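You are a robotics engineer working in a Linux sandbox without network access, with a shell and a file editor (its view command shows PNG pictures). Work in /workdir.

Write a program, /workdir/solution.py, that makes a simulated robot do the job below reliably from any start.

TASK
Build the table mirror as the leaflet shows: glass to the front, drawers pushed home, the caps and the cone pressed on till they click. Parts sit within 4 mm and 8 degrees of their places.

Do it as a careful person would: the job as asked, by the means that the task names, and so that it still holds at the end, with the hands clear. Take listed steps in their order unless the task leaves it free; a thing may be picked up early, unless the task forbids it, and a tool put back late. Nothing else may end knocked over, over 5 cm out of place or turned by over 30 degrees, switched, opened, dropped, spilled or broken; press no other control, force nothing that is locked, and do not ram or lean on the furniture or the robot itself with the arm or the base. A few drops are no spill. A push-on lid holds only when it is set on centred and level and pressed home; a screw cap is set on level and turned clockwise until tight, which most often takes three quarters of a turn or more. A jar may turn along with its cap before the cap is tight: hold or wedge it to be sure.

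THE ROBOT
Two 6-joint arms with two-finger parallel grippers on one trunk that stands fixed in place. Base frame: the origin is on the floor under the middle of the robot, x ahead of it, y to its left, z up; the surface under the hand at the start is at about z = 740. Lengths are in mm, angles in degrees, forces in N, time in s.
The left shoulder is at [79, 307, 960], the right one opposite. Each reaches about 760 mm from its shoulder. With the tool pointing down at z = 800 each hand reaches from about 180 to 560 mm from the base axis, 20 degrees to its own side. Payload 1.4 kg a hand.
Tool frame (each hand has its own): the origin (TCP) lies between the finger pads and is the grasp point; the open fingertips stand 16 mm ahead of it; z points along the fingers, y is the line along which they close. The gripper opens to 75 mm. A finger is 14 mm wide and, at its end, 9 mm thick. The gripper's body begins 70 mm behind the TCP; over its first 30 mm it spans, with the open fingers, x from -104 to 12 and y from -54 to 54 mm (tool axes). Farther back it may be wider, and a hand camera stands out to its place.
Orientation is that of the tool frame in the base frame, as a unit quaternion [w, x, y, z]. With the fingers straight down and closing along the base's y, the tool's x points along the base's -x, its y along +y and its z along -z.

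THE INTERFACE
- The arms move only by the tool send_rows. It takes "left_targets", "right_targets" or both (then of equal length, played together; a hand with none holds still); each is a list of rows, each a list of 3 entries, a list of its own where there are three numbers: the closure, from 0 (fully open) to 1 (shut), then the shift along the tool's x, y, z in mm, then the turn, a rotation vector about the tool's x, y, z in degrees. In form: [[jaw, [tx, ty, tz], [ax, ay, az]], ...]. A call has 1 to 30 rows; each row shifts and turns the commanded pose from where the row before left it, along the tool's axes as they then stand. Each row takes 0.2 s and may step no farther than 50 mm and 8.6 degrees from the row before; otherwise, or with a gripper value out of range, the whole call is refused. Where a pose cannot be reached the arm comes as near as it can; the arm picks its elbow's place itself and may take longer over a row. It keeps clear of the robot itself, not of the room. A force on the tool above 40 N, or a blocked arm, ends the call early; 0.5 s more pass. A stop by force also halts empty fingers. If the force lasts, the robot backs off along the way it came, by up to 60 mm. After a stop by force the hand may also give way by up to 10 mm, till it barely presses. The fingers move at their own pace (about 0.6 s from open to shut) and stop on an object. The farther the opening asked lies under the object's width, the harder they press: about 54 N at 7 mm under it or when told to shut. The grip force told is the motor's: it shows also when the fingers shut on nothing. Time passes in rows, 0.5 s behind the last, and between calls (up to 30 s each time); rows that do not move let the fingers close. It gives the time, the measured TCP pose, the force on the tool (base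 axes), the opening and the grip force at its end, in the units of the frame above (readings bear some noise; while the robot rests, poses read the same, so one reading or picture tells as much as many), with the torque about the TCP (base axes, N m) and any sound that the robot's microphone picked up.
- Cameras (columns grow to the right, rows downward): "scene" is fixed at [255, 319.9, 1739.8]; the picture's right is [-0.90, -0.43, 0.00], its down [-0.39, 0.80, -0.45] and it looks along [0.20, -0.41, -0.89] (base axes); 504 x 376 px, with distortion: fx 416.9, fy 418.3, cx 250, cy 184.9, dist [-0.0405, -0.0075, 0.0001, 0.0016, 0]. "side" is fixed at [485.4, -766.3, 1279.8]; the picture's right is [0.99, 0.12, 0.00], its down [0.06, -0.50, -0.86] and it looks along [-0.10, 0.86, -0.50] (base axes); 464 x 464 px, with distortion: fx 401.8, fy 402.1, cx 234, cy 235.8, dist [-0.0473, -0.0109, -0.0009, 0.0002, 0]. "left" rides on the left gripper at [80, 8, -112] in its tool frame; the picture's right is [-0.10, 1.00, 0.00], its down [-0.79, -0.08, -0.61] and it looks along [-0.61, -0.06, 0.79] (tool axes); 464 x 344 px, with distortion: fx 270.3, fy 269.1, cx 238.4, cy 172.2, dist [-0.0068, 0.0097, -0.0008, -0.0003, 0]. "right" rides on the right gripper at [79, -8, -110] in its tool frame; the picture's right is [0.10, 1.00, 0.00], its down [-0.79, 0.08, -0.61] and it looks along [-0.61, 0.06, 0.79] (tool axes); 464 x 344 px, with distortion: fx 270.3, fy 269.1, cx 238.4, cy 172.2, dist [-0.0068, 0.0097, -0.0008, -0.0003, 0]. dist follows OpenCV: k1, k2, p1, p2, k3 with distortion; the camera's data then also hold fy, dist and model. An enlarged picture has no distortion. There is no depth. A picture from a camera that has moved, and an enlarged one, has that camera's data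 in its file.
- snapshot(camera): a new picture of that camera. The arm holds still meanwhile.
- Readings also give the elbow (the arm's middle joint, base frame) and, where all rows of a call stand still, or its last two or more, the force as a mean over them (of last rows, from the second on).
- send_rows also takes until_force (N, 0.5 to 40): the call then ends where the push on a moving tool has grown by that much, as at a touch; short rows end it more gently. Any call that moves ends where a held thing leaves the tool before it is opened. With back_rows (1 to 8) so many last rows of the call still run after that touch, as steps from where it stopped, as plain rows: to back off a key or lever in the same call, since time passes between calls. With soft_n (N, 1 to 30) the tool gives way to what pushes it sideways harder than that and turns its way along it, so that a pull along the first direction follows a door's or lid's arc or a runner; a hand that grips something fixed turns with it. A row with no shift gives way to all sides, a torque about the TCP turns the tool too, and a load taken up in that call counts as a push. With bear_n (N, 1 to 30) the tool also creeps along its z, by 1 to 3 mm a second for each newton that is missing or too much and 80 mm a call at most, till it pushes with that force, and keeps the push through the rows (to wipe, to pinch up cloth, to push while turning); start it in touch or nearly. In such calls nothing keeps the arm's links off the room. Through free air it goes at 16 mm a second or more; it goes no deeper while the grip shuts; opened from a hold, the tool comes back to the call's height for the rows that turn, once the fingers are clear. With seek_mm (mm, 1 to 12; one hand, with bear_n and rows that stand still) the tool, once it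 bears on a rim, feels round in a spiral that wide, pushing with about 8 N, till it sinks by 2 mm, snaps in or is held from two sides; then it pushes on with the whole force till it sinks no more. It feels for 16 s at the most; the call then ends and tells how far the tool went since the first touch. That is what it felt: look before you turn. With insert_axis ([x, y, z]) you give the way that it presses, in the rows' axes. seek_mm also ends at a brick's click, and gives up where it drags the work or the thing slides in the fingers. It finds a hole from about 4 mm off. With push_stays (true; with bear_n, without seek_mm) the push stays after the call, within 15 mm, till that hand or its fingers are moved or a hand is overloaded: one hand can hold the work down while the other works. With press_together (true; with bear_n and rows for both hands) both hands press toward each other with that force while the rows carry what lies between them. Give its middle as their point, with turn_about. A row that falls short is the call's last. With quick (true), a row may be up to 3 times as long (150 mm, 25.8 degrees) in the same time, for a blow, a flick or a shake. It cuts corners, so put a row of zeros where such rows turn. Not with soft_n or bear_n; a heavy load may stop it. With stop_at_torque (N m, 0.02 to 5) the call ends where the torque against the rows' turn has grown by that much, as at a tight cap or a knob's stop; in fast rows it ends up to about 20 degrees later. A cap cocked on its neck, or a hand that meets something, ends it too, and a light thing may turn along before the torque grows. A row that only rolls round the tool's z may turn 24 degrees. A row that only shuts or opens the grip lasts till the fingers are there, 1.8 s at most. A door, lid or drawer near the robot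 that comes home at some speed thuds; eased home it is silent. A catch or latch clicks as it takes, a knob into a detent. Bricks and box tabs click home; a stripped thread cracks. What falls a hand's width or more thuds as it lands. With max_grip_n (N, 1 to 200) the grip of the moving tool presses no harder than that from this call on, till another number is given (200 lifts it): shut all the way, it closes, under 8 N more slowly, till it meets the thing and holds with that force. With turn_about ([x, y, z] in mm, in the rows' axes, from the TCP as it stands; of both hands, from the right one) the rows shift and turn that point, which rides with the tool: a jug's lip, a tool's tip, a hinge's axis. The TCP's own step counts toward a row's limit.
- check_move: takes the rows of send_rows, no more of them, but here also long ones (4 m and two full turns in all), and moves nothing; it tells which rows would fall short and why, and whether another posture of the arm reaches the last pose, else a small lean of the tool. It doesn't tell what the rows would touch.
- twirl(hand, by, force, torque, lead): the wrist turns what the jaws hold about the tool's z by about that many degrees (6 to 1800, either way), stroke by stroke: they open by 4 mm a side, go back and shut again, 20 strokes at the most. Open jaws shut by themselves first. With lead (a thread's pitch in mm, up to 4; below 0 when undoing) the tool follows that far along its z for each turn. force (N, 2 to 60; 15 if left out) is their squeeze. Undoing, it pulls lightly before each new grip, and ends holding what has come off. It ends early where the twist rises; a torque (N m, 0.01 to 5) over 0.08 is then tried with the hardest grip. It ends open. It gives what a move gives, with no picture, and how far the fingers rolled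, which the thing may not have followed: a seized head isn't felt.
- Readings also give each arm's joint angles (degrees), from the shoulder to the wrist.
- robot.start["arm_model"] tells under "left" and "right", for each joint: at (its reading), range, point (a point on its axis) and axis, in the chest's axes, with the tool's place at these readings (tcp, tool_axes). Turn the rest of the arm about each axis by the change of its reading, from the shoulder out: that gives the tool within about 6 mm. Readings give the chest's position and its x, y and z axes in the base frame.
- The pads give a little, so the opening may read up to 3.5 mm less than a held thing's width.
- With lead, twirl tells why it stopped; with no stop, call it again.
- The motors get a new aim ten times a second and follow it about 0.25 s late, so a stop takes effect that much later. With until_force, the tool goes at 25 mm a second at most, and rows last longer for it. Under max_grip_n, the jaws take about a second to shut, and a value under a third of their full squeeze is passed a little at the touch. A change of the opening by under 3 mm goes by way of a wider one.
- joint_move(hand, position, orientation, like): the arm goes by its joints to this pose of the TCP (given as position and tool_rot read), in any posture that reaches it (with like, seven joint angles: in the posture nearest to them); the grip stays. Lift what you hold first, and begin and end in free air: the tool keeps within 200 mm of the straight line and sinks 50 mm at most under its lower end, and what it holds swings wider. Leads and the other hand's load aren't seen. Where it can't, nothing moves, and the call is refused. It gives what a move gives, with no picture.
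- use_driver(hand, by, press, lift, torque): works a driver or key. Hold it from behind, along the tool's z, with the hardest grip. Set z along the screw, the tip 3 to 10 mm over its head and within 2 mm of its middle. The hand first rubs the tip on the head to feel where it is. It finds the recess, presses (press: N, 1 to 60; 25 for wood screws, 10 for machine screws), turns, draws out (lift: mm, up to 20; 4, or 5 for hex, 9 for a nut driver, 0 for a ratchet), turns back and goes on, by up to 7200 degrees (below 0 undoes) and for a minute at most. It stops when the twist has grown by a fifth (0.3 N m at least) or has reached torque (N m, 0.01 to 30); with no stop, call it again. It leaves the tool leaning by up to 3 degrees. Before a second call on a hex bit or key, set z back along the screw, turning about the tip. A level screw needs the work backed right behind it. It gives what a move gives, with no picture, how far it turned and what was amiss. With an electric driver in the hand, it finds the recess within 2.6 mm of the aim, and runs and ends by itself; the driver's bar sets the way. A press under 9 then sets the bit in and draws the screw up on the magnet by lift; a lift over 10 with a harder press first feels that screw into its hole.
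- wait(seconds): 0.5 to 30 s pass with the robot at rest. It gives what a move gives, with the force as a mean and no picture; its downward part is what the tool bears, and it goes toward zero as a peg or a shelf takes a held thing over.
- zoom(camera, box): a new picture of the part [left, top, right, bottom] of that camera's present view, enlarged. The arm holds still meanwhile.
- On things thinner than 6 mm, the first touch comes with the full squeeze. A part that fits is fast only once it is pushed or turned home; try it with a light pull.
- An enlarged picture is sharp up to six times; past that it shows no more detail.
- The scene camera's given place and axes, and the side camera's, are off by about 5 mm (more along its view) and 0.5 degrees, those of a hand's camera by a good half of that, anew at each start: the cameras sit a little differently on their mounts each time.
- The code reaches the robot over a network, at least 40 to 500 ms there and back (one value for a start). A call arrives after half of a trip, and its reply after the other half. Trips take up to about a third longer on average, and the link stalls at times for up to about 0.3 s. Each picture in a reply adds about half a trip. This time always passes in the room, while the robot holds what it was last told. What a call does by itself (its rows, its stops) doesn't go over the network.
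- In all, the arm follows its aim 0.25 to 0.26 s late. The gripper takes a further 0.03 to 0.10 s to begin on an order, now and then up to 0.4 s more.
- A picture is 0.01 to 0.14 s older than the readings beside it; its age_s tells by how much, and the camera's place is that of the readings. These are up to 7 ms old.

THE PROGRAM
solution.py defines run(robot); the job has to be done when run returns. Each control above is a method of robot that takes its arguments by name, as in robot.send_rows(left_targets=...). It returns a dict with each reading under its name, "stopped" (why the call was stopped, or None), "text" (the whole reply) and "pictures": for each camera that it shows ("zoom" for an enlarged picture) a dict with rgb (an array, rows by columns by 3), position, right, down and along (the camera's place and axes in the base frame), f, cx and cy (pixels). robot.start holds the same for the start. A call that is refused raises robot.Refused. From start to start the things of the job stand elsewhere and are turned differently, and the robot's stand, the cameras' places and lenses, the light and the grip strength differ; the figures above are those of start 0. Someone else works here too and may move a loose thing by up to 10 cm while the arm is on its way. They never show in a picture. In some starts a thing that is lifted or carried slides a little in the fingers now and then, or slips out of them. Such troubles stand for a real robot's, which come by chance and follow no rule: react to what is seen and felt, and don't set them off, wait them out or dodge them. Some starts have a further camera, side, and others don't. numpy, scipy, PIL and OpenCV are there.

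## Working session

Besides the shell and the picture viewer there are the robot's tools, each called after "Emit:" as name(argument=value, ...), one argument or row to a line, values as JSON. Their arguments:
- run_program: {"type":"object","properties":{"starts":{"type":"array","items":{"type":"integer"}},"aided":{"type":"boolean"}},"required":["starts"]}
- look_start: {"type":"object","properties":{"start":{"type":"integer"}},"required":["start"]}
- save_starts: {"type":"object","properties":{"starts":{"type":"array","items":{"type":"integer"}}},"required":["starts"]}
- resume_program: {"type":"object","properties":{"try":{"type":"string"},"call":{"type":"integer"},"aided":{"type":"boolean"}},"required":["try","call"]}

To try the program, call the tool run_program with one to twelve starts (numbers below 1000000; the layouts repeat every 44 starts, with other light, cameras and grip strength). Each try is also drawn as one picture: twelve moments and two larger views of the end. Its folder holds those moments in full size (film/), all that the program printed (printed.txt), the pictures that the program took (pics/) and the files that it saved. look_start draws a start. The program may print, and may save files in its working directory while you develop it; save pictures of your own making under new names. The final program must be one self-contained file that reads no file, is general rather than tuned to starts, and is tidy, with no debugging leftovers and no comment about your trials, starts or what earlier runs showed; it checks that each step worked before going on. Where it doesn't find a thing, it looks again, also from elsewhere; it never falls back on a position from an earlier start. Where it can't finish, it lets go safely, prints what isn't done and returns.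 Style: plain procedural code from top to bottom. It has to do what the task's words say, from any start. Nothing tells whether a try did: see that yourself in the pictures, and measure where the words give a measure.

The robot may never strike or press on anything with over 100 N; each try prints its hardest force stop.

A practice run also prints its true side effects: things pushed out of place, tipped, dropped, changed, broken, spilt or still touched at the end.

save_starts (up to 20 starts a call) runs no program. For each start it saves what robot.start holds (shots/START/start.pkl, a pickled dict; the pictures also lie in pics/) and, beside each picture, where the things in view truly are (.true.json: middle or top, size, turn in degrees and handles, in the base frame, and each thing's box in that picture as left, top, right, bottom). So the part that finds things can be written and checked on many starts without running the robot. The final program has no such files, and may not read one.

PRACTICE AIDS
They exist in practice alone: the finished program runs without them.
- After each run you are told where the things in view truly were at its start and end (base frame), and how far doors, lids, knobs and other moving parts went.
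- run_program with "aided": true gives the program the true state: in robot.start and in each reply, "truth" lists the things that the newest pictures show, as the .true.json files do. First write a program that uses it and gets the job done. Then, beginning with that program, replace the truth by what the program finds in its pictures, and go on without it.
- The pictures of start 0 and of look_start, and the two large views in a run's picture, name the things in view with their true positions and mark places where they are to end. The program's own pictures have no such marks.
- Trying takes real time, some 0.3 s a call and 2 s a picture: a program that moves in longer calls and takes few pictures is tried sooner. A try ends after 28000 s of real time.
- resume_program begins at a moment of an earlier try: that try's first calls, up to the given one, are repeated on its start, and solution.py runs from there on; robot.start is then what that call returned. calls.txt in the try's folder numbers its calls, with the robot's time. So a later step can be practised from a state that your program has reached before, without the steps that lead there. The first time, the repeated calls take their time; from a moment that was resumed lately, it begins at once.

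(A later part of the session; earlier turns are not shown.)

```bash
cd /workdir && wc -l src/* tools/* && ls runs | tail -20
```

```text
      0 src/__pycache__
    306 src/cell.py
    194 src/debug.py
     63 src/dev0.py
     33 src/dev1.py
    157 src/find.py
     70 src/geo.py
     10 src/head.txt
    531 src/job.py
     56 src/kin.py
    200 src/move.py
    127 src/parts.py
    266 src/plan.py
    337 src/see.py
    131 src/shape.py
      1 tools/allplan.sh
     16 tools/build.py
     41 tools/dv.py
      9 tools/ed.py
     23 tools/joints.py
      3 tools/log.sh
     14 tools/mont.py
      0 tools/old
     13 tools/r1.py
     28 tools/replay.py
     32 tools/rest.py
     29 tools/seq.py
     22 tools/t_find.py
     43 tools/t_plan.py
     14 tools/tab.py
   2769 totalwc: src/__pycache__: Is a directory
wc: tools/old: Is a directory
```

```bash
cd /workdir && cat src/job.py
```

```text
from plan import *


# ---------------------------------------------------------------- getting to know the table

def loose():
    """The things that should lie on the table, the big ones first."""
    names = ['chest', *DRAWERS, 'stand', 'mirror', 'post 1', 'post 2', 'dish', 'cone', 'cap 1', 'cap 2']
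    return [name for name in names if name not in SEATED and name != HELD.get('name')]


def survey():
    """Park the arms and find the things with the fixed cameras."""
    for hand in SIDE:
        park(hand)
    names = loose()
    for camera in [camera for camera in ('scene', 'side') if camera in JOB['robot'].start['pictures']]:
        view = overview(camera) if names else None
        if view is not None:
            take_stock(view, names)
            note_elbow_room()
        names = [name for name in names if name not in PLACE]
    if 'board' not in PLACE:
        raise Trouble('the felt board is not found')


def ready(hand):
    for other in SIDE:
        if other != hand:
            park(other)


def calibrate(hand):
    """Learn where the hand and its camera truly are from looks at the board."""
    s, cov, good = SIDE[hand], None, 0
    ready(hand)
    for x, y, heading, gap in ((190, -20, 15, 75), (70, -40, 55, 52), (170, -60, -20, 75), (120, 0, 35, 75), (220, -70, 0, 75)):
        T = viewpoint(hand, apply(PLACE['board'], (-s * x, y, 20)), (310, 340, 280), [-s * heading], (6, 16, 26))
        if T is None:
            continue
        ARM[hand]['gap'] = gap
        travel(hand, T)
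        if good < 2:
            cov = tune_mount(hand, cov)
        good += look(hand) == 'found'
        if good == 3:
            ARM[hand]['tuned'] = True
            return
    raise Trouble(f'the {hand} camera cannot make out the board')


def require(*names):
    """Search with the hands' cameras for those of the things that the fixed cameras do not show."""
    for hand, s in SIDE.items():
        for x, y, heading in ((0, -60, 30), (0, 110, 50), (200, 110, 0), (200, -70, 0), (330, 0, -45), (-130, 0, 70)):
            missing = [name for name in names if name not in PLACE and name != HELD.get('name')]
            if not missing:
                return
            T = viewpoint(hand, apply(PLACE['board'], (-s * x, y, 0)), (300, 360), -s * (heading + np.array([0, 25, -25])))
            if T is not None and HELD.get('hand', hand) == hand:
                ready(hand)
                ARM[hand]['gap'] = 75
                travel(hand, T)
                if look(hand) == 'found':
                    take_stock(JOB['views'][0], missing)
                    note_elbow_room()
    missing = [name for name in names if name not in PLACE and name != HELD.get('name')]
    if missing:
        raise Trouble('not found: ' + ', '.join(missing))


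# ---------------------------------------------------------------- taking and putting down

def take(name, plan, lift=None):
    hand, way = plan['hand'], plan['way']

    def stops():
        part = PLACE[name] @ plan['turn']
        return stops_of(part, way, lift_of(name, part) if lift is None else lift)

    ready(hand)
    ARM[hand]['gap'] = opening(name, way)
    for _ in range(4):
        travel(hand, stops()[2])
        verdict = look(hand, name, apply(stops()[0], box((-25, 25), (-35, 35), (-15, 15))))
        if verdict != 'found' and JOB.get('missed') != name:
            JOB['missed'] = name
            raise Trouble(f'the {name} is not seen where it was')
        if np.less(gap_between(tool_pose(hand), stops()[2]), (9, 5)).all():
            break
    JOB['missed'] = None
    ARM[hand]['way out'] = stops()[2]
    if slide(hand, stops()[2] @ pose((0, 0, 3)), stops()[0] @ pose((0, 0, -7)), step=8, until_force=18):
        raise Trouble(f'the hand met something on its way to the {name}')
    look(hand, name, ())
    held, lifted, _ = stops()
    move_to(hand, held, 5)
    play(hand, [[1.0, [0, 0, 0], [0, 0, 0]]], max_grip_n=40)
    if not max(way['width'] - 5.5, 1.0) < read_gap(hand) < way['width'] + 2.5:
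        raise Trouble(f'the fingers did not close on the {name}')
    off = inv(tool_pose(hand)) @ held
    off = pose(off[:3, 3] * (1, 0, 1), rotvec(off) * (0, 1, 0))
    HELD.update(hand=hand, name=name, T=off @ inv(way['G']), way=way)
    forget(name)
    ARM[hand]['way out'] = lifted
    slide(hand, lifted, step=7)


def held_pose():
    return tool_pose(HELD['hand']) @ HELD['T']


def line_up(goal, shift, spots, onto=()):
    """Hold the part clear of its goal by the shift, and correct by sight till it is true.

    goal gives the part's pose from what is known at the time; spots are the points of the part to watch.
    """
    hand, name, base, out = HELD['hand'], HELD['name'], 'chest' if onto else None, unit(shift)

    def tool(more):
        return shifted(goal(), shift + more * out) @ inv(HELD['T'])

    for wary in (True, False):
        travel(hand, raised(hand, tool(8), 55))
        if look(hand, base, apply(goal(), spots) if onto else (), leeway('chest', 4, 3) if onto else 0) != 'found':
            raise Trouble(f'the place for the {name} is not where it was')
        if (np.isinf(reach_cost(hand, stops_of(goal(), HELD['way'], shift)))
                or place_room(hand, name, HELD['way'], goal(), shift, list(onto)) < 0):
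            raise Trouble(f'the {name} cannot be put there as it lies in the fingers')
        travel(hand, tool(6))
        for tries in range(4):
            if look(hand, base, np.vstack([apply(goal(), spots), apply(held_pose(), spots)])) == 'gone' and wary:
                break
            ARM[hand]['way out'] = tool(3)
            off = np.linalg.norm(np.cross(apply(held_pose(), spots) - apply(goal(), spots), out), axis=1).max()
            if tries == 3 or (off < 1.3 and tries) or (off < 3 and not onto):
                return
            slide(hand, tool(3), tool(-2), step=3)


def insert(part, shift, beyond, limit):
    """Ease the held part to this pose, and so far beyond, circling at the mouth so that it does not catch there.

    Ends where the arm stays behind by more than the limit; gives the way that the part has still to go.
    """
    hand, T, out = HELD['hand'], part @ inv(HELD['T']), unit(shift)
    depth = np.linalg.norm(shift) - CLEAR
    u = unit(np.cross(out, (1, 2, 3)))
    stops = [shifted(T, out * (depth + 2 - 6.5 * s)
                     + 1.6 * min(1, 6 * s, 6 - 6 * s) * (u * np.cos(19 * s) + np.cross(out, u) * np.sin(19 * s)))
             for s in np.linspace(0, 1, 22)]
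    for left in np.linspace(max(depth - 7, -beyond), -beyond, 1 + int(np.ceil(max(depth - 9, 0) / 16))):
        lag = -push(hand, *stops, shifted(T, left * out)) @ out
        stops = []
        if lag > limit:
            break
    return left + lag


def let_go():
    """Take the push off the part, open the fingers and stand back."""
    hand, way = HELD['hand'], HELD['way']
    if ARM[hand].get('aim') is not None:
        slide(hand, tool_pose(hand), step=2)
    HELD.clear()
    ARM[hand]['way out'] = tool_pose(hand) @ way['back']
    set_gap(hand, way['width'] + 10)
    slide(hand, ARM[hand]['way out'], step=9)


def put_down(goal):
    hand, name = HELD['hand'], HELD['name']
    line_up(lambda: goal, lift_of(name, goal), shape_of(name)['corners'])
    push(hand, shifted(goal, 0.8 * lift_of(name, goal)) @ inv(HELD['T']), shifted(goal, -1.5 * UP) @ inv(HELD['T']))
    let_go()
    PLACE[name] = goal
    settle_on(name, goal, leeway(name, 2, 2) + spread(0, 0, 1, 0.5, 0.5, 0))
    if look(hand, name) != 'found':
        raise Trouble(f'the {name} does not stand where it was put')


def put_by(name, avoid=None):
    """Put a part, which may be in the hand already, at a free place."""
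    goals, costs = spare_poses(name, avoid)
    plan = plan_carry(name, goals, costs, 20 * UP) if len(goals) else None
    if plan is None:
        raise Trouble(f'there is no free place for the {name}')
    if not HELD:
        take(name, plan)
    put_down(plan['goal'])


def fetch(name, goals, costs, shift, onto=(), avoid=None):
    """Take a part so that it can be brought to one of the goals, putting it by on the way if need be."""
    if HELD and HELD['name'] != name:
        put_by(HELD['name'], avoid)
    for detours in range(4):
        plan = plan_carry(name, goals, costs, shift, onto)
        awkward = plan is None or (plan['cost'] > np.min(costs) + 9 and not detours)
        detour = plan_detour(name, goals, costs, shift, onto, avoid) if awkward else None
        if detour and (plan is None or detour['cost'] + 3 < plan['cost']):
            plan = detour
        if plan is None:
            break
        if not HELD:
            take(name, plan)
        if plan is not detour:
            return plan['goal']
        put_down(plan['goal'])
    if HELD:
        put_by(name, avoid)
    raise Trouble(f'the {name} cannot be brought to its place')


# ---------------------------------------------------------------- checking the parts on the chest

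# how a part may lie off its seat (spreads along and about the chest's axes)
PLAY = {'drawer': (0.7, 4, 0.5, 0.7, 0.3, 0.7), 'cone': (2, 2, 2, 3, 3, 0.01), 'dish': (2, 2, 1.5, 4, 4, 0.01),
        'post': (1, 1, 3, 1.5, 1.5, 1), 'mirror': (4, 0.8, 1.5, 2, 1, 0.7), 'cap': (2, 2, 2.5, 3, 3, 0.01)}


def seat_near(name, at):
    """The seat for a part that is nearest to this pose on the chest."""
    seats = [seat @ turn for seat in seats_of(name) for turn in twins(name)]
    return min(seats, key=lambda seat: sum(gap_between(seat, at)))


def sits_well(name, at):
    seat = seat_near(name, at)
    distance = np.linalg.norm(middle_of(shape_of(name), at) - middle_of(shape_of(name), seat))
    turn = tilt_of(at) if kind_of(name) in ROUND else gap_between(seat, at)[1]
    return distance < {'mirror': 2.4, 'drawer': 2.0, 'dish': 3.0}.get(kind_of(name), 4.0) and turn < 6


def chest_views(count):
    """Hands and poses for looking at the chest from different sides, the front first."""
    spot, views = apply(PLACE['chest'], (0, 0, 80)), []
    hands = sorted(SIDE, key=lambda hand: -np.abs(read_joints(hand) - PARKED).max())
    for turn in (90, 55, 125, 20, 160, -90, -55, -125, -10, -170):
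        headings = yaw_of(PLACE['chest']) + turn + np.array([0, 12, -12])
        poses = ((hand, viewpoint(hand, spot, (260, 310), headings, (12, 24, 0, 36))) for hand in hands)
        views += [view for view in poses if view[1] is not None][:1]
        if len(views) == count:
            break
    return views


def inspect(names, hand=None):
    """See that the parts sit as they should, from where the hand is or else from other sides.

    Those that do count as done; the others stay where they are seen, or are lost.
    """
    unsure, absent = dict.fromkeys(names), set()
    for hand, T in [(hand, None)] * bool(hand) + chest_views(3):
        if T is not None:
            ready(hand)
            ARM[hand]['gap'] = 75
            travel(hand, T)
        near = np.vstack([apply(PLACE[name], shape_of(name)['corners']) for name in unsure])
        verdict = look(hand, 'chest', near, leeway('chest', 3, 2))
        if verdict == 'gone' and T is not None:
            raise Trouble('the chest is not where it was')
        for name in list(unsure) * (verdict == 'found'):
            at, plain = measure(name, SEATED[name], spread(*PLAY[kind_of(name)]))
            if at is not None and sits_well(name, at):
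                set_on_chest(name, at if name == 'mirror' else seat_near(name, at))
                del unsure[name]
            elif at is not None:
                unsure[name] = at
            elif plain:
                absent.add(name)
        if not unsure:
            break
    for name in names:
        if unsure.get(name) is not None:
            set_on_chest(name, unsure[name])
            DONE.discard(name)
        elif name in unsure and name in absent:
            unseat(name)
        else:
            DONE.add(name)
    amiss = [name for name in names if name not in DONE]
    if amiss:
        raise Trouble('not well seated: ' + ', '.join(amiss))


# ---------------------------------------------------------------- the leaflet's steps

def lane_of(chest):
    return apply(chest, LANE)


def set_chest():
    """Stand the chest where the work on it is easy, with the dish out of the way."""
    poses = board_poses(12, range(-60, 61, 10))
    costs = chest_costs(poses)
    present = chest_costs(PLACE['chest'][None])[0] if 'chest' in PLACE and tilt_of(PLACE['chest']) < 2 else np.inf
    stays = present <= costs.min() + (20 if SEATED else 4)
    best = PLACE['chest'] if stays else poses[costs.argmin()]
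    if 'dish' in PLACE and 'dish' not in SEATED and np.linalg.norm(lane_of(best) - PLACE['dish'][:3, 3], axis=1).min() < 30:
        if HELD:
            put_by(HELD['name'])
        put_by('dish', lane_of(best))
    if not stays:
        near = (np.abs((poses - best)[:, :3] / (0.2, 0.2, 0.2, 25)).max(axis=(1, 2)) < 1) & (costs < costs.min() + 3)
        put_down(fetch('chest', poses[near], costs[near], 20 * UP))


def went_in(name, part, shift, attempt):
    """Try to put the held part in its seat; a cap or the cone is pressed on till it clicks."""
    hand, kind = HELD['hand'], kind_of(name)
    JOB['heard'] = ''
    if kind == 'drawer':
        return insert(part, shift, 0, 2.8 + 0.4 * attempt) < 9
    left = insert(part, shift, 1.5, 4)
    if kind in ('post', 'mirror'):
        return left < 7
    if kind == 'dish':
        look(hand, 'chest', apply(part, circle(26, 2, n=8)))
        off = apply(inv(PLACE['chest']), held_pose()[:3, 3]) - seats_of(name)[0][:3, 3]
        return np.linalg.norm(off[:2]) < 2.4 and off[2] < 2.4
    for press in (3.5, 5.5, 7.5, 9.5):
        if left < DEPTH[kind] - 2 and 'snap' not in JOB['heard']:
            push(hand, shifted(part, -press * UP) @ inv(HELD['T']))
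    return 'snap' in JOB['heard']


def bring(name, seat):
    """Fetch a part, put it in its seat and let go of it; gives the hand that did so."""
    kind = kind_of(name)
    spots = {'drawer': box((-29, 29), (DRAWER_LENGTH,), (0, 31)), 'post': square((0, 0), 7, (0, 22)),
             'mirror': box((-80, 80), (0,), (-TAB_HALF,))}.get(kind, circle(shape_of(name)['half'][0], 0, n=8))
    onto = ['chest'] + [n for n in SEATED if kind in ('mirror', 'cap') and kind_of(n) in ('post', 'mirror') and n != name]
    unseat(name)
    entry, shift = entry_of(name, seat)
    goals = PLACE['chest'] @ entry @ twins(name)
    goal = fetch(name, goals, np.zeros(len(goals)), PLACE['chest'][:3, :3] @ shift, onto, lane_of(PLACE['chest']))
    entry = entry @ twins(name)[np.abs(goals - goal).sum(axis=(1, 2)).argmin()]
    hand = HELD['hand']
    for attempt, nudge in enumerate([(0, 0), (0, 0), (1.4, 0), (-1.4, 0), (0, 1.4), (0, -1.4)]):
        aside = pose(np.insert(nudge, 1 if kind == 'drawer' else 2, 0))
        line_up(lambda: PLACE['chest'] @ aside @ entry, PLACE['chest'][:3, :3] @ shift, spots, onto)
        if went_in(name, PLACE['chest'] @ aside @ entry, PLACE['chest'][:3, :3] @ shift, attempt):
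            at = inv(PLACE['chest']) @ held_pose()
            set_on_chest(name, shifted(seat, (0, (at - seat)[1, 3], 0)) if kind == 'drawer' else entry)
            let_go()
            return hand
        slide(hand, ARM[hand]['way out'], step=4)
    raise Trouble(f'the {name} does not go into its seat')


def plan_push(name):
    """The best hand, and its pose in the drawer's frame, for pushing on the drawer's knob with shut fingers."""
    home, options = PLACE['chest'] @ seats_of(name)[0], []
    for aside, pitch in ((0, 30), (0, 40), (0, 8), (-45, 25), (45, 25), (-90, 20), (90, 20), (-90, 0), (90, 0)):
        G = tool_down((0, -40, 17), 90 + aside, pitch) @ pose((0, 0, -9))
        for _ in range(4):
            G = shifted(G, (0, min(distance_between(finger, (shape_of(name), np.eye(4))) for finger in gripper_at(G, 0)[:2]), 0))
        stops = [home @ shifted(G, (0, 3, 0))] + [PLACE[name] @ shifted(G, (0, -14, z)) for z in (0, 25)]
        for hand in SIDE:
            room = min(min(room_round(hand_at(hand, T, 0)[2:]), trunk_room(hand, T), arm_room(hand, T),
                           room_round(hand_at(hand, T, 0)[:2], ['chest', name])) for T in stops)
            change = np.abs(joints_for(hand, stops[1]) - read_joints(hand)).max()
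            options.append((reach_cost(hand, stops) + room_cost(room) + change / 50 + (pitch == 8), hand, G))
    cost, hand, G = min(options, key=lambda option: option[0])
    if np.isinf(cost):
        raise Trouble(f'the {name} cannot be reached to push it home')
    return hand, G


def see_drawer(hand, name, doubt):
    """Measure a drawer in its bay; gives how far it stands out."""
    near = apply(PLACE[name], box((-36, 36), (-15, 25), (0, 40)))
    if look(hand, 'chest', near, leeway('chest', 3, 2)) in ('gone', 'unclear'):
        raise Trouble('the chest is not where it was')
    out = (seats_of(name)[0] - SEATED[name])[1, 3]
    at, _ = measure(name, SEATED[name], spread(0.8, doubt, *((1.5, 3) if out > 25 else (0.5, 0.7)), 0.4, 0.8))
    if at is None:
        unseat(name)
        raise Trouble(f'the {name} is not seen in its bay')
    set_on_chest(name, at)
    return (seats_of(name)[0] - at)[1, 3]


def push_home(name):
    home = seats_of(name)[0]
    hand, G = plan_push(name)
    ready(hand)
    ARM[hand]['gap'] = 0
    travel(hand, PLACE[name] @ shifted(G, (0, -20, 22)))
    out = see_drawer(hand, name, 5)
    for attempt in range(4):
        if out < 1.3:
            return hand
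        ARM[hand]['way out'] = PLACE[name] @ shifted(G, (0, -20, 22))
        slide(hand, PLACE[name] @ shifted(G, (0, -12, 0)), step=6)
        move_to(hand, PLACE[name] @ shifted(G, (0, -5, 0)), 4)
        for y in np.linspace(-out, 1.5 + 0.5 * attempt, int(out / 15) + 2)[1:]:
            lag = push(hand, PLACE['chest'] @ home @ shifted(G, (0, y, 0))) @ PLACE['chest'][:3, 1]
            if lag > 4 + attempt:
                break
        set_on_chest(name, shifted(home, (0, min(y - lag, 0), 0)))
        slide(hand, PLACE[name] @ shifted(G, (0, -10, 0)), PLACE[name] @ shifted(G, (0, -20, 22)), step=6)
        out = see_drawer(hand, name, 3)
    return hand


def in_bay(name):
    """Whether a drawer lies deep enough in its bay to be pushed home."""
    at = inv(PLACE['chest'] @ seats_of(name)[0]) @ PLACE[name]
    return abs(at[0, 3]) < 5 and -58 < at[1, 3] < 5 and abs(at[2, 3]) < 11 and np.linalg.norm(rotvec(at)) < 14


def fit_drawer(name):
    if name in PLACE and in_bay(name):
        set_on_chest(name, inv(PLACE['chest']) @ PLACE[name])
    else:
        see_drawer(bring(name, seats_of(name)[0]), name, 5)
    inspect([name], push_home(name))


def centre_mirror():
    """Slide the mirror along its tabs to the middle."""
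    seat, x = seats_of('mirror')[0], SEATED['mirror'][0, 3]
    unseat('mirror')
    plan = plan_carry('mirror', (PLACE['chest'] @ seat)[None], 0, UP, ['chest', *SEATED])
    if plan is None:
        raise Trouble('the mirror cannot be reached')
    take('mirror', dict(plan, turn=np.eye(4)), 0.5 * UP)
    slide(plan['hand'], shifted(tool_pose(plan['hand']), -x * PLACE['chest'][:3, 0]), step=1.5)
    set_on_chest('mirror', seat)
    let_go()


def fit_mirror():
    seat = seats_of('mirror')[0]
    off = (inv(PLACE['chest']) @ PLACE['mirror'] - seat)[:3] if 'mirror' in PLACE else np.inf
    if (np.abs(off) < [(0.2, 0.2, 0.2, 13), (0.2, 0.2, 0.2, 4), (0.2, 0.2, 0.2, 4)]).all():
        set_on_chest('mirror', inv(PLACE['chest']) @ PLACE['mirror'])
        centre_mirror()
    else:
        bring('mirror', seat)
    inspect(['mirror'])


def waiting(kind):
    return [name for name in PARTS if kind_of(name) == kind and name not in DONE]


def vacant(kind):
    """The seats for this kind of part in which none is done."""
    taken = [SEATED[name][0, 3] for name in DONE if kind_of(name) == kind]
    return [seat for seat in SEATS[kind] if all(abs(x - seat[0, 3]) > 30 for x in taken)]


def bother(name, seat):
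    """How ill it suits to go on with this part and seat: what is begun comes first, then what is easy."""
    if name == HELD.get('name') or (name in SEATED and gap_between(SEATED[name], seat)[0] < 60):
        return -1.0
    entry, shift = entry_of(name, seat)
    if kind_of(name) != 'drawer':
        return np.linalg.norm((PLACE[name] - PLACE['chest'] @ seat)[:2, 3])
    plan = plan_carry(name, (PLACE['chest'] @ entry)[None], 0, PLACE['chest'][:3, :3] @ shift, ['chest'])
    return plan['cost'] if plan else 1000 + np.linalg.norm(lane_of(PLACE['chest']) - whereabouts(name), axis=1).min()


def next_step():
    """Do the first step of the leaflet that is still open; tells whether there was one."""
    kind = next((kind for kind in ('drawer', 'cone', 'dish', 'post', 'mirror', 'cap') if waiting(kind)), None)
    require('chest', *waiting(kind))
    if JOB.pop('chest unset', False) and not any(kind_of(name) == 'post' for name in SEATED):
        set_chest()
    elif kind == 'drawer':
        fit_drawer(min(waiting(kind), key=lambda name: bother(name, seats_of(name)[0])))
    elif kind == 'mirror':
        fit_mirror()
    elif kind:
        name, seat = min(((name, seat) for name in waiting(kind) for seat in vacant(kind)), key=lambda pair: bother(*pair))
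        inspect([name], bring(name, seat))
    else:
        inspect(PARTS[1:])
    return kind is not None


def recover():
    """Get the hands out of the way and take a new look at everything."""
    command('wait', seconds=1.0)
    if HELD and not still_held():
        HELD.clear()
    for hand in SIDE:
        way_out = ARM[hand].pop('way out', None)
        if way_out is not None:
            set_gap(hand, ARM[hand]['gap'])
            slide(hand, way_out, step=6)
        if np.abs(read_joints(hand) - PARKED).max() > 4 and tool_pose(hand)[2, 3] < 960:
            slide(hand, raised(hand, tool_pose(hand), np.clip(990 - tool_pose(hand)[2, 3], 0, 90)), step=10)
    survey()
    for hand in SIDE:
        if not ARM[hand].get('tuned'):
            calibrate(hand)
    JOB['chest unset'] = True


def wind_up():
    """Put down what is still held and take the hands away."""
    for action in (recover, lambda: HELD and put_by(HELD['name']), recover):
        try:
            action()
        except Trouble as trouble:
            print('Trouble:', trouble)


def run(robot):
    cv2.setNumThreads(1)
    begin(robot)
    for JOB['troubles'] in range(MOST_TROUBLES):
        try:
            recover()
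            while next_step():
                pass
            for hand in SIDE:
                park(hand)
            print('The mirror is built.')
            return
        except Trouble as trouble:
            print('Trouble:', trouble)
    wind_up()
    print('Not done:', ', '.join(name for name in PARTS[1:] if name not in DONE) or 'the last check')


MOST_TROUBLES = 8
```

```bash
cd /workdir && cat src/geo.py src/kin.py src/shape.py src/parts.py
```

```text
import numpy as np
import cv2
from scipy.spatial.transform import Rotation


# ---------------------------------------------------------------- rigid motions (mm, degrees)

def rot(vec):
    return cv2.Rodrigues(np.radians(np.asarray(vec, float)))[0]


def rotvec(R):
    return np.degrees(Rotation.from_matrix(R[:3, :3]).as_rotvec())


def pose(p=(0, 0, 0), turn=(0, 0, 0)):
    T = np.eye(4)
    T[:3, :3] = rot(turn)
    T[:3, 3] = p
    return T


def inv(T):
    out = np.eye(4)
    out[:3, :3] = T[:3, :3].T
    out[:3, 3] = -T[:3, :3].T @ T[:3, 3]
    return out


def apply(T, pts):
    return np.asarray(pts, float) @ T[:3, :3].T + T[:3, 3]


def shifted(T, d):
    out = T.copy()
    out[:3, 3] += d
    return out


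def unit(v):
    v = np.asarray(v, float)
    return v / np.maximum(np.linalg.norm(v, axis=-1, keepdims=True), 1e-9)


def yaw_of(T):
    return np.degrees(np.arctan2(T[1, 0] - T[0, 1], T[0, 0] + T[1, 1]))


def tilt_of(T):
    return np.degrees(np.arccos(np.clip(T[2, 2], -1, 1)))


def wrap(a, period=360.0):
    return (a + period / 2) % period - period / 2


def gap_between(A, B):
    """Distance and angle between two poses."""
    return np.linalg.norm(A[:3, 3] - B[:3, 3]), np.linalg.norm(rotvec(inv(A) @ B))


def blend(A, B, s):
    T = A @ pose(turn=s * rotvec(inv(A) @ B))
    T[:3, 3] = (1 - s) * A[:3, 3] + s * B[:3, 3]
    return T


def tool_down(p, heading=0.0, pitch=0.0, roll=0.0):
    """Tool pose whose camera faces along heading; pitch leans the fingers that way, roll sideways."""
    return pose(p, (0, 0, heading)) @ pose(turn=(roll, 0, 0)) @ pose(turn=(0, 180 - pitch, 0))
from geo import *


# ---------------------------------------------------------------- arm kinematics

SIDE = {'left': 1.0, 'right': -1.0}
BASE_X, BASE_Y, BASE_Z, SHOULDER_OUT = 60.0, 300.0, 960.0, 20.0
UPPER_ARM, FOREARM, WRIST_LINK = 264.0, (245.0, 60.0), 74.0
WRIST_IN_TOOL = np.array([-44.0, 0.0, -166.3])
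JOINT_LOW = np.array([-148.0, -88.0, 23.0, -88.0, 2.0, -118.0])
JOINT_HIGH = np.array([173.0, 118.0, 175.0, 88.0, 178.0, 118.0])
TOOL_AT_REST = np.diag([-1.0, 1.0, -1.0])
PARKED = np.array([-35.0, -25.0, 120.0, 85.0, 90.0, 0.0])


def links(hand, q):
    """Frames of the six links, each at its joint, and then the tool's."""
    s = SIDE[hand]
    T1 = pose((BASE_X, s * BASE_Y, BASE_Z), (0, 0, -s * q[0]))
    T2 = T1 @ pose((SHOULDER_OUT, 0, 0), (0, q[1], 0))
    T3 = T2 @ pose((0, 0, UPPER_ARM), (0, q[2] - 90, 0))
    T4 = T3 @ pose((FOREARM[0], 0, FOREARM[1]), (0, q[3] - 90, 0))
    T5 = T4 @ pose((0, 0, -WRIST_LINK), (s * (q[4] - 90), 0, 0))
    T6 = T5 @ pose(turn=(0, 0, s * q[5]))
    return [T1, T2, T3, T4, T5, T6, T6 @ pose(turn=(0, 180, 0)) @ pose(-WRIST_IN_TOOL)]


def forward(hand, q):
    return links(hand, q)[-1]


def inverse(hand, T):
    """Joint angles for a tool pose, or for an array of them; out of reach, the elbow's is past its limit."""
    s = SIDE[hand]
    x, y, z = np.moveaxis(T[..., :3, :3] @ WRIST_IN_TOOL + T[..., :3, 3] - (BASE_X, s * BASE_Y, BASE_Z), -1, 0)
    az = np.arctan2(y, x)
    M = T[..., :3, :3] @ TOOL_AT_REST
    ahead = np.cos(az) * M[..., 0, 2] + np.sin(az) * M[..., 1, 2]
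    aside = np.cos(az)[..., None] * M[..., 1, :] - np.sin(az)[..., None] * M[..., 0, :]
    pitch = np.arctan2(ahead, M[..., 2, 2])
    lean = -np.arcsin(np.clip(aside[..., 2], -1, 1))
    spin = np.arctan2(aside[..., 0], aside[..., 1])
    r = np.hypot(x, y) + WRIST_LINK * np.sin(pitch) - SHOULDER_OUT
    h = z + WRIST_LINK * np.cos(pitch)
    fore = np.hypot(*FOREARM)
    c = (r * r + h * h - UPPER_ARM ** 2 - fore ** 2) / (2 * UPPER_ARM * fore)
    bend = np.arccos(np.clip(c, -1, 1)) - 2 * np.maximum(c - 1, 0)
    q2 = np.arctan2(r, h) - np.arctan2(fore * np.sin(bend), UPPER_ARM + fore * np.cos(bend))
    q3 = bend + np.arctan2(FOREARM[1], FOREARM[0])
    q4 = wrap(pitch - q2 - q3 + np.pi, 2 * np.pi)
    return np.degrees(np.stack([-s * az, q2, q3, q4, np.pi / 2 + s * lean, s * spin], axis=-1))


def margin_of(q):
    """Degrees from the nearest joint limit."""
    return np.minimum(q - JOINT_LOW, JOINT_HIGH - q).min(axis=-1)
from geo import *
from scipy.spatial import ConvexHull


# ---------------------------------------------------------------- shapes made of convex solids

def box(xs, ys, zs):
    return np.array([(x, y, z) for x in xs for y in ys for z in zs], float)


def circle(r, z, at=(0, 0), n=24):
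    a = np.arange(n) * 2 * np.pi / n
    r = r * 2 / (1 + np.cos(np.pi / n))
    return np.c_[at[0] + r * np.cos(a), at[1] + r * np.sin(a), np.full(n, float(z))]


def turned(profile, at=(0, 0), n=24):
    return np.vstack([circle(r, z, at, n) for r, z in profile])


def along_y(pts, height=0.0):
    """Lay a shape that was turned about z along y."""
    return np.c_[pts[:, 0], pts[:, 2], pts[:, 1] + height]


def quad(xs, ys, zs):
    return box(xs, ys, zs)[[0, 1, 3, 2]]


def hull_of(pts):
    """Faces (as planes), edges (ends and both face normals) and triangles of a convex solid."""
    hull = ConvexHull(pts)
    edges = []
    for i, tri in enumerate(hull.simplices):
        for k, j in enumerate(hull.neighbors[i]):
            if j > i and hull.equations[i, :3] @ hull.equations[j, :3] < 0.99999:
                a, b = np.delete(tri, k)
                edges.append((pts[a], pts[b], hull.equations[i, :3], hull.equations[j, :3]))
    return np.unique(hull.equations.round(6), axis=0), edges, hull


def depth_in(shape, pts):
    """Distance of points from each solid of a shape, below 0 inside (a lower bound outside)."""
    planes = shape['planes']
    return np.maximum.reduceat(pts @ planes[:, :3].T + planes[:, 3], shape['first'], axis=1)


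def make_shape(solids, lines=(), step=1.5, skin_step=5.0):
    """A shape from (points, colour) solids and closed lines, given as (points, normal), on their faces."""
    hulls = [hull_of(np.asarray(p, float)) for p, _ in solids]
    shape = {'planes': np.vstack([h[0] for h in hulls]),
             'first': np.cumsum([0] + [len(h[0]) for h in hulls[:-1]]),
             'solids': [p for p, _ in solids], 'corners': np.vstack([p for p, _ in solids]), 'feet': 0.0}
    colours = np.array([c for _, c in solids])
    edges = [e + (k,) for k, h in enumerate(hulls) for e in h[1]]
    for pts, normal in lines:
        normals = np.broadcast_to(normal, pts.shape)
        edges += [(a, b, n, n, -1) for a, b, n in zip(pts, np.roll(pts, -1, axis=0), normals)]
    rows = []
    for a, b, n1, n2, owner in edges:
        length = np.linalg.norm(b - a)
        n = max(1, round(length / step))
        rows += [np.r_[a + (b - a) * (i + 0.5) / n, (b - a) / length, n1, n2, owner, length / n] for i in range(n)]
    rows = np.array(rows)
    probes = np.vstack([shape['corners'], rows[rows[:, 12] >= 0, :3]])
    shape['probes'] = probes[np.unique(np.round(probes / 5), axis=0, return_index=True)[1]]
    p, n1, n2, owner = rows[:, :3], rows[:, 6:9], rows[:, 9:12], rows[:, 12].astype(int)
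    sharp = (np.sum(n1 * n2, axis=1) < 0.8) | (owner < 0)
    alike = colours[owner][:, None] == colours[None, :]
    covered = [((depth_in(shape, p + 0.2 * d) < 0) & alike).any(axis=1) for d in (n1 - n2, n2 - n1, n1 + n2)]
    seam = sharp & (owner >= 0) & (covered[0] | covered[1]) & ~covered[2]
    shape.update(edge=p[~seam], way=rows[~seam, 3:6], n1=n1[~seam], n2=n2[~seam], sharp=sharp[~seam],
                 length=rows[~seam, 13])
    rng = np.random.default_rng(0)
    skin = []
    for (pts, colour), (_, _, hull) in zip(solids, hulls):
        tri = np.asarray(pts, float)[hull.simplices]
        area = np.linalg.norm(np.cross(tri[:, 1] - tri[:, 0], tri[:, 2] - tri[:, 0]), axis=1) / 2
        n = int(area.sum() / skin_step ** 2) + 1
        pick = np.searchsorted(np.cumsum(area), (np.arange(n) + 0.5) / n * area.sum())
        mix = rng.dirichlet((1, 1, 1), n)
        skin.append((np.einsum('nk,nkd->nd', mix, tri[pick]), hull.equations[pick, :3], np.full(n, colour)))
    p, normal, colour = (np.concatenate(x) for x in zip(*skin))
    outside = depth_in(shape, p + 0.2 * normal).min(axis=1) > 0
    shape.update(skin=p[outside], skin_normal=normal[outside], skin_colour=colour[outside])
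    shape['middle'] = (shape['corners'].min(axis=0) + shape['corners'].max(axis=0)) / 2
    shape['half'] = np.ptp(shape['corners'], axis=0) / 2
    shape['radius'] = np.linalg.norm(shape['corners'] - shape['middle'], axis=1).max()
    return shape


def middle_of(shape, T):
    return apply(T, shape['middle'])


def moved(M, things):
    return [(shape, M @ T) for shape, T in things]


def hidden_by(shape, T, eye, pts, grow):
    """Which points the shape at pose T, grown by some mm, hides from the eye."""
    back = inv(T)
    eye = apply(back, eye)
    rays = apply(back, pts) - eye
    to_middle = shape['middle'] - eye
    reach = np.clip(rays @ to_middle / np.sum(rays * rays, axis=1), 0, 1)
    near = np.linalg.norm(rays * reach[:, None] - to_middle, axis=1) < shape['radius'] + abs(grow)
    out = np.zeros(len(pts), bool)
    if near.any():
        planes = shape['planes']
        slope = rays[near] @ planes[:, :3].T
        slope[np.abs(slope) < 1e-9] = 1e-9
        t = (grow - planes[:, :3] @ eye - planes[:, 3]) / slope
        enter = np.maximum.reduceat(np.where(slope < 0, t, 0), shape['first'], axis=1)
        leave = np.minimum.reduceat(np.where(slope > 0, t, 1), shape['first'], axis=1)
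        out[near] = (np.maximum(enter, 0) < np.minimum(leave, 1)).any(axis=1)
    return out


def distance_to(shape, T, pts, far=40.0):
    """Least distance of the points from the shape at pose T, up to far."""
    local = apply(inv(T), pts)
    local = local[(np.abs(local - shape['middle']) < shape['half'] + far).all(axis=1)]
    return min(far, depth_in(shape, local).min()) if len(local) else far


def distance_between(a, b, far=40.0):
    """Distance between two (shape, pose) things, up to far; below 0 where they overlap."""
    if np.linalg.norm(middle_of(*a) - middle_of(*b)) > a[0]['radius'] + b[0]['radius'] + far:
        return far
    return min(distance_to(*one, apply(other[1], other[0]['probes']), far) for one, other in ((a, b), (b, a)))
from shape import *


# ---------------------------------------------------------------- the parts and the gripper
# Each part's origin is the middle of its foot (a drawer's: of its front's foot; the mirror's: its centre),
# with x to the right and y to the back as seen from its front.

TABLE_Z, FELT_Z = 740.0, 748.0
UP, FRONT = np.array([0, 0, 1.0]), np.array([0, -1.0, 0])
CHEST_TOP, BAY_FLOOR, BAY_PITCH = 52.3, 12.2, 64.0
SOCKETS, RING, PEG = [(-74.0, 26.0), (74.0, 26.0)], (-40.3, -19.8), (50.0, -22.0)
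POST_HEIGHT, FORK_DEPTH, TAB_HALF, CAP_DEPTH, DRAWER_LENGTH = 107.0, 32.0, 10.4, 9.0, 90.0
DRAWERS = {'green drawer': -BAY_PITCH, 'pink drawer': 0.0, 'purple drawer': BAY_PITCH}


def square(at, half, zs):
    return box((at[0] - half, at[0] + half), (at[1] - half, at[1] + half), zs)


def chest_shape():
    solids = [(box((-98, 98), (-50, 50), (9, CHEST_TOP)), 'white'),
              (turned([(3.8, CHEST_TOP), (3.8, CHEST_TOP + 7.5)], PEG, 12), 'white')]
    solids += [(square(at, 11.2, (CHEST_TOP, 74.2)), 'gold') for at in SOCKETS]
    lines = [(quad((x - 30.25, x + 30.25), (-50,), (BAY_FLOOR, 49.6)), FRONT) for x in DRAWERS.values()]
    lines += [(square(at, 8.7, (74.2,))[[0, 1, 3, 2]], UP) for at in SOCKETS]
    outward = circle(1, 0, n=32)
    for radius, facing in ((26.2, outward), (23.3, -outward)):
        lines += [(circle(radius, CHEST_TOP + 4, RING, 32), UP), (circle(radius, CHEST_TOP, RING, 32), facing)]
    return dict(make_shape(solids, lines), feet=9.0)


def drawer_shape(colour):
    tray = np.vstack([box((-28.9, 28.9), (3, 86), (0, 31)), box((-26.8, 26.8), (DRAWER_LENGTH,), (2.5, 31))])
    return make_shape([(box((-29, 29), (0, 3), (0, 34)), colour), (tray, colour),
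                       (along_y(turned([(6.8, -15), (6.8, -7.5)], n=16), 17), 'gold'),
                       (along_y(turned([(3.3, -7.5), (3.3, 0)], n=12), 17), 'gold')],
                      [(quad((-26, 26), (3.3, DRAWER_LENGTH - 3), (31,)), UP)], skin_step=4)


def post_shape():
    fork = POST_HEIGHT - FORK_DEPTH
    tines = [np.vstack([box((-6.9, 6.9), (s * 3.1, s * 6.9), (fork, POST_HEIGHT - 3)),
                        box((-6.9, 6.9), (s * 5.7, s * 6.9), (POST_HEIGHT,))]) for s in (-1, 1)]
    return make_shape([(p, 'gold') for p in [square((0, 0), 6.9, (0, fork))] + tines], step=1.0, skin_step=3)


def mirror_shape():
    tabs = [(box((s * 55, s * 80.5), (-2.35, 2.35), (-TAB_HALF, TAB_HALF)), 'rose') for s in (-1, 1)]
    shape = make_shape([(along_y(turned([(56.6, -4.9), (56.6, 4.9)], n=48)), 'rose')] + tabs,
                       [(along_y(circle(51.1, -4.9, n=48)), FRONT)], skin_step=3)
    glass = (shape['skin'][:, 1] < -4.8) & (np.hypot(shape['skin'][:, 0], shape['skin'][:, 2]) < 52)
    shape['skin_colour'][glass] = ''
    return shape


def stand_shape():
    solids = [(box((-83.7, 83.7), (-62, 62), (0, 3.5)), 'white')]
    for s in (-1, 1):
        xs = (s * 74.2 - 7.8, s * 74.2 + 7.8)
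        solids += [(square((s * 40, -45), 13, (3.5, 21.6)), 'wood'), (box(xs, (32.2, 57.8), (3.5, 52)), 'wood'),
                   (box(xs, (32.2, 40.9), (52, 66)), 'wood'), (box(xs, (49.1, 57.8), (52, 66)), 'wood')]
    return make_shape(solids, [(square((s * 40, -45), 9, (21.6,))[[0, 1, 3, 2]], UP) for s in (-1, 1)])


def finger_shape(side):
    """A finger whose pad lies in y = 0; only its outline is trusted."""
    rings = [box((a, b), (0, side * y), (z,)) for z, a, b, y in (
        (14.6, -2.5, 5, 2.8), (12, -6.9, 7, 2.8), (-4, -19.5, 7.7, 4.4), (-24, -31.4, 8.6, 9.6), (-48, -48, 10, 18.9),
        (-68, -66, 11, 21))]
    heel = box((-102, 11), (0, side * 21), (-68, -52))
    shape = make_shape([(np.vstack(pair), 'black') for pair in zip(rings, rings[1:])] + [(heel, '')], step=1.0)
    near_tip = shape['edge'][:, 2] > -44
    shape.update({key: shape[key][near_tip] for key in ('edge', 'way', 'n1', 'n2', 'length')})
    shape['sharp'] = np.zeros(near_tip.sum(), bool)
    return shape


def all_shapes():
    shapes = {name: drawer_shape(name.split()[0]) for name in DRAWERS}
    shapes.update(
        chest=chest_shape(), post=post_shape(), mirror=mirror_shape(), stand=stand_shape(),
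        board=make_shape([(box((-296.8, 296.8), (-146.8, 146.8), (-0.1, 0)), 'felt')], step=3, skin_step=15),
        cap=make_shape([(turned([(13.2, 0), (13.4, 12), (11.4, 17.5), (8.3, 20.2), (2, 22)]), 'white')], step=1, skin_step=2),
        cone=make_shape([(turned([(11.9, 0), (11.9, 8.7), (2.2, 49.5)]), 'yellow')], step=1, skin_step=2),
        dish=make_shape([(turned([(22.1, 0), (22.1, 16.1)], n=32), 'blue')], [(circle(19, 16.1, n=32), UP)], 1, 3),
        palm=make_shape([(box((-104, 9), (-54, 54), (-100, -68)), ''), (square((-44, 0), 30, (-205, -100)), '')],
                        step=5, skin_step=30),
        bracket=make_shape([(box((-14, 85), (-14, 14), (-132, -120)), '')], step=5, skin_step=30),
        camera=make_shape([(square((0, 0), 13, (-26, 0)), '')], step=5),
        fingers=(finger_shape(1), finger_shape(-1)),
        trunk=make_shape([(box((-150, 160), (-430, 430), (800, 860)), '')]
                         + [(turned([(48, 860), (48, 1010)], (60, y), 12), '') for y in (-300, 300)], step=200, skin_step=500))
    return shapes


SHAPES = all_shapes()


ROUND = ('dish', 'cone', 'cap')
SEATS = {'cone': [pose(PEG + (CHEST_TOP,))], 'dish': [pose(RING + (CHEST_TOP,))],
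         'post': [pose(at + (CHEST_TOP,)) for at in SOCKETS],
         'mirror': [pose((0, SOCKETS[0][1], CHEST_TOP + POST_HEIGHT - FORK_DEPTH + TAB_HALF))],
         'cap': [pose(at + (CHEST_TOP + POST_HEIGHT - CAP_DEPTH,)) for at in SOCKETS],
         **{name: [pose((x, -50, BAY_FLOOR))] for name, x in DRAWERS.items()}}
STAND_SEATS = {'mirror': [pose((0, 45, 64))], 'post': [pose((x, -45, 3.5)) for x in (-40, 40)]}
# colour, width and height of the patch that gives a thing away, and the step between the yaws to try
SEARCHED = {'chest': ('white', 100, 45, 15), 'stand': ('white', 110, 4, 15), 'drawer': (None, 60, 18, 15),
            'dish': ('blue', 40, 9, 360), 'cone': ('yellow', 22, 18, 360), 'cap': ('white', 24, 13, 360)}


def kind_of(name):
    return name.rstrip(' 12').split()[-1]


def shape_of(name):
    return SHAPES[name.rstrip(' 12')]


def seats_of(name):
    """Where on the chest a part belongs."""
    return SEATS[name.rstrip(' 12')]


def gripper_at(T, gap):
    """The two fingers and the palm as (shape, pose)."""
    return [(SHAPES['fingers'][0], T @ pose((0, gap / 2, 0))), (SHAPES['fingers'][1], T @ pose((0, -gap / 2, 0))),
            (SHAPES['palm'], T)]
```

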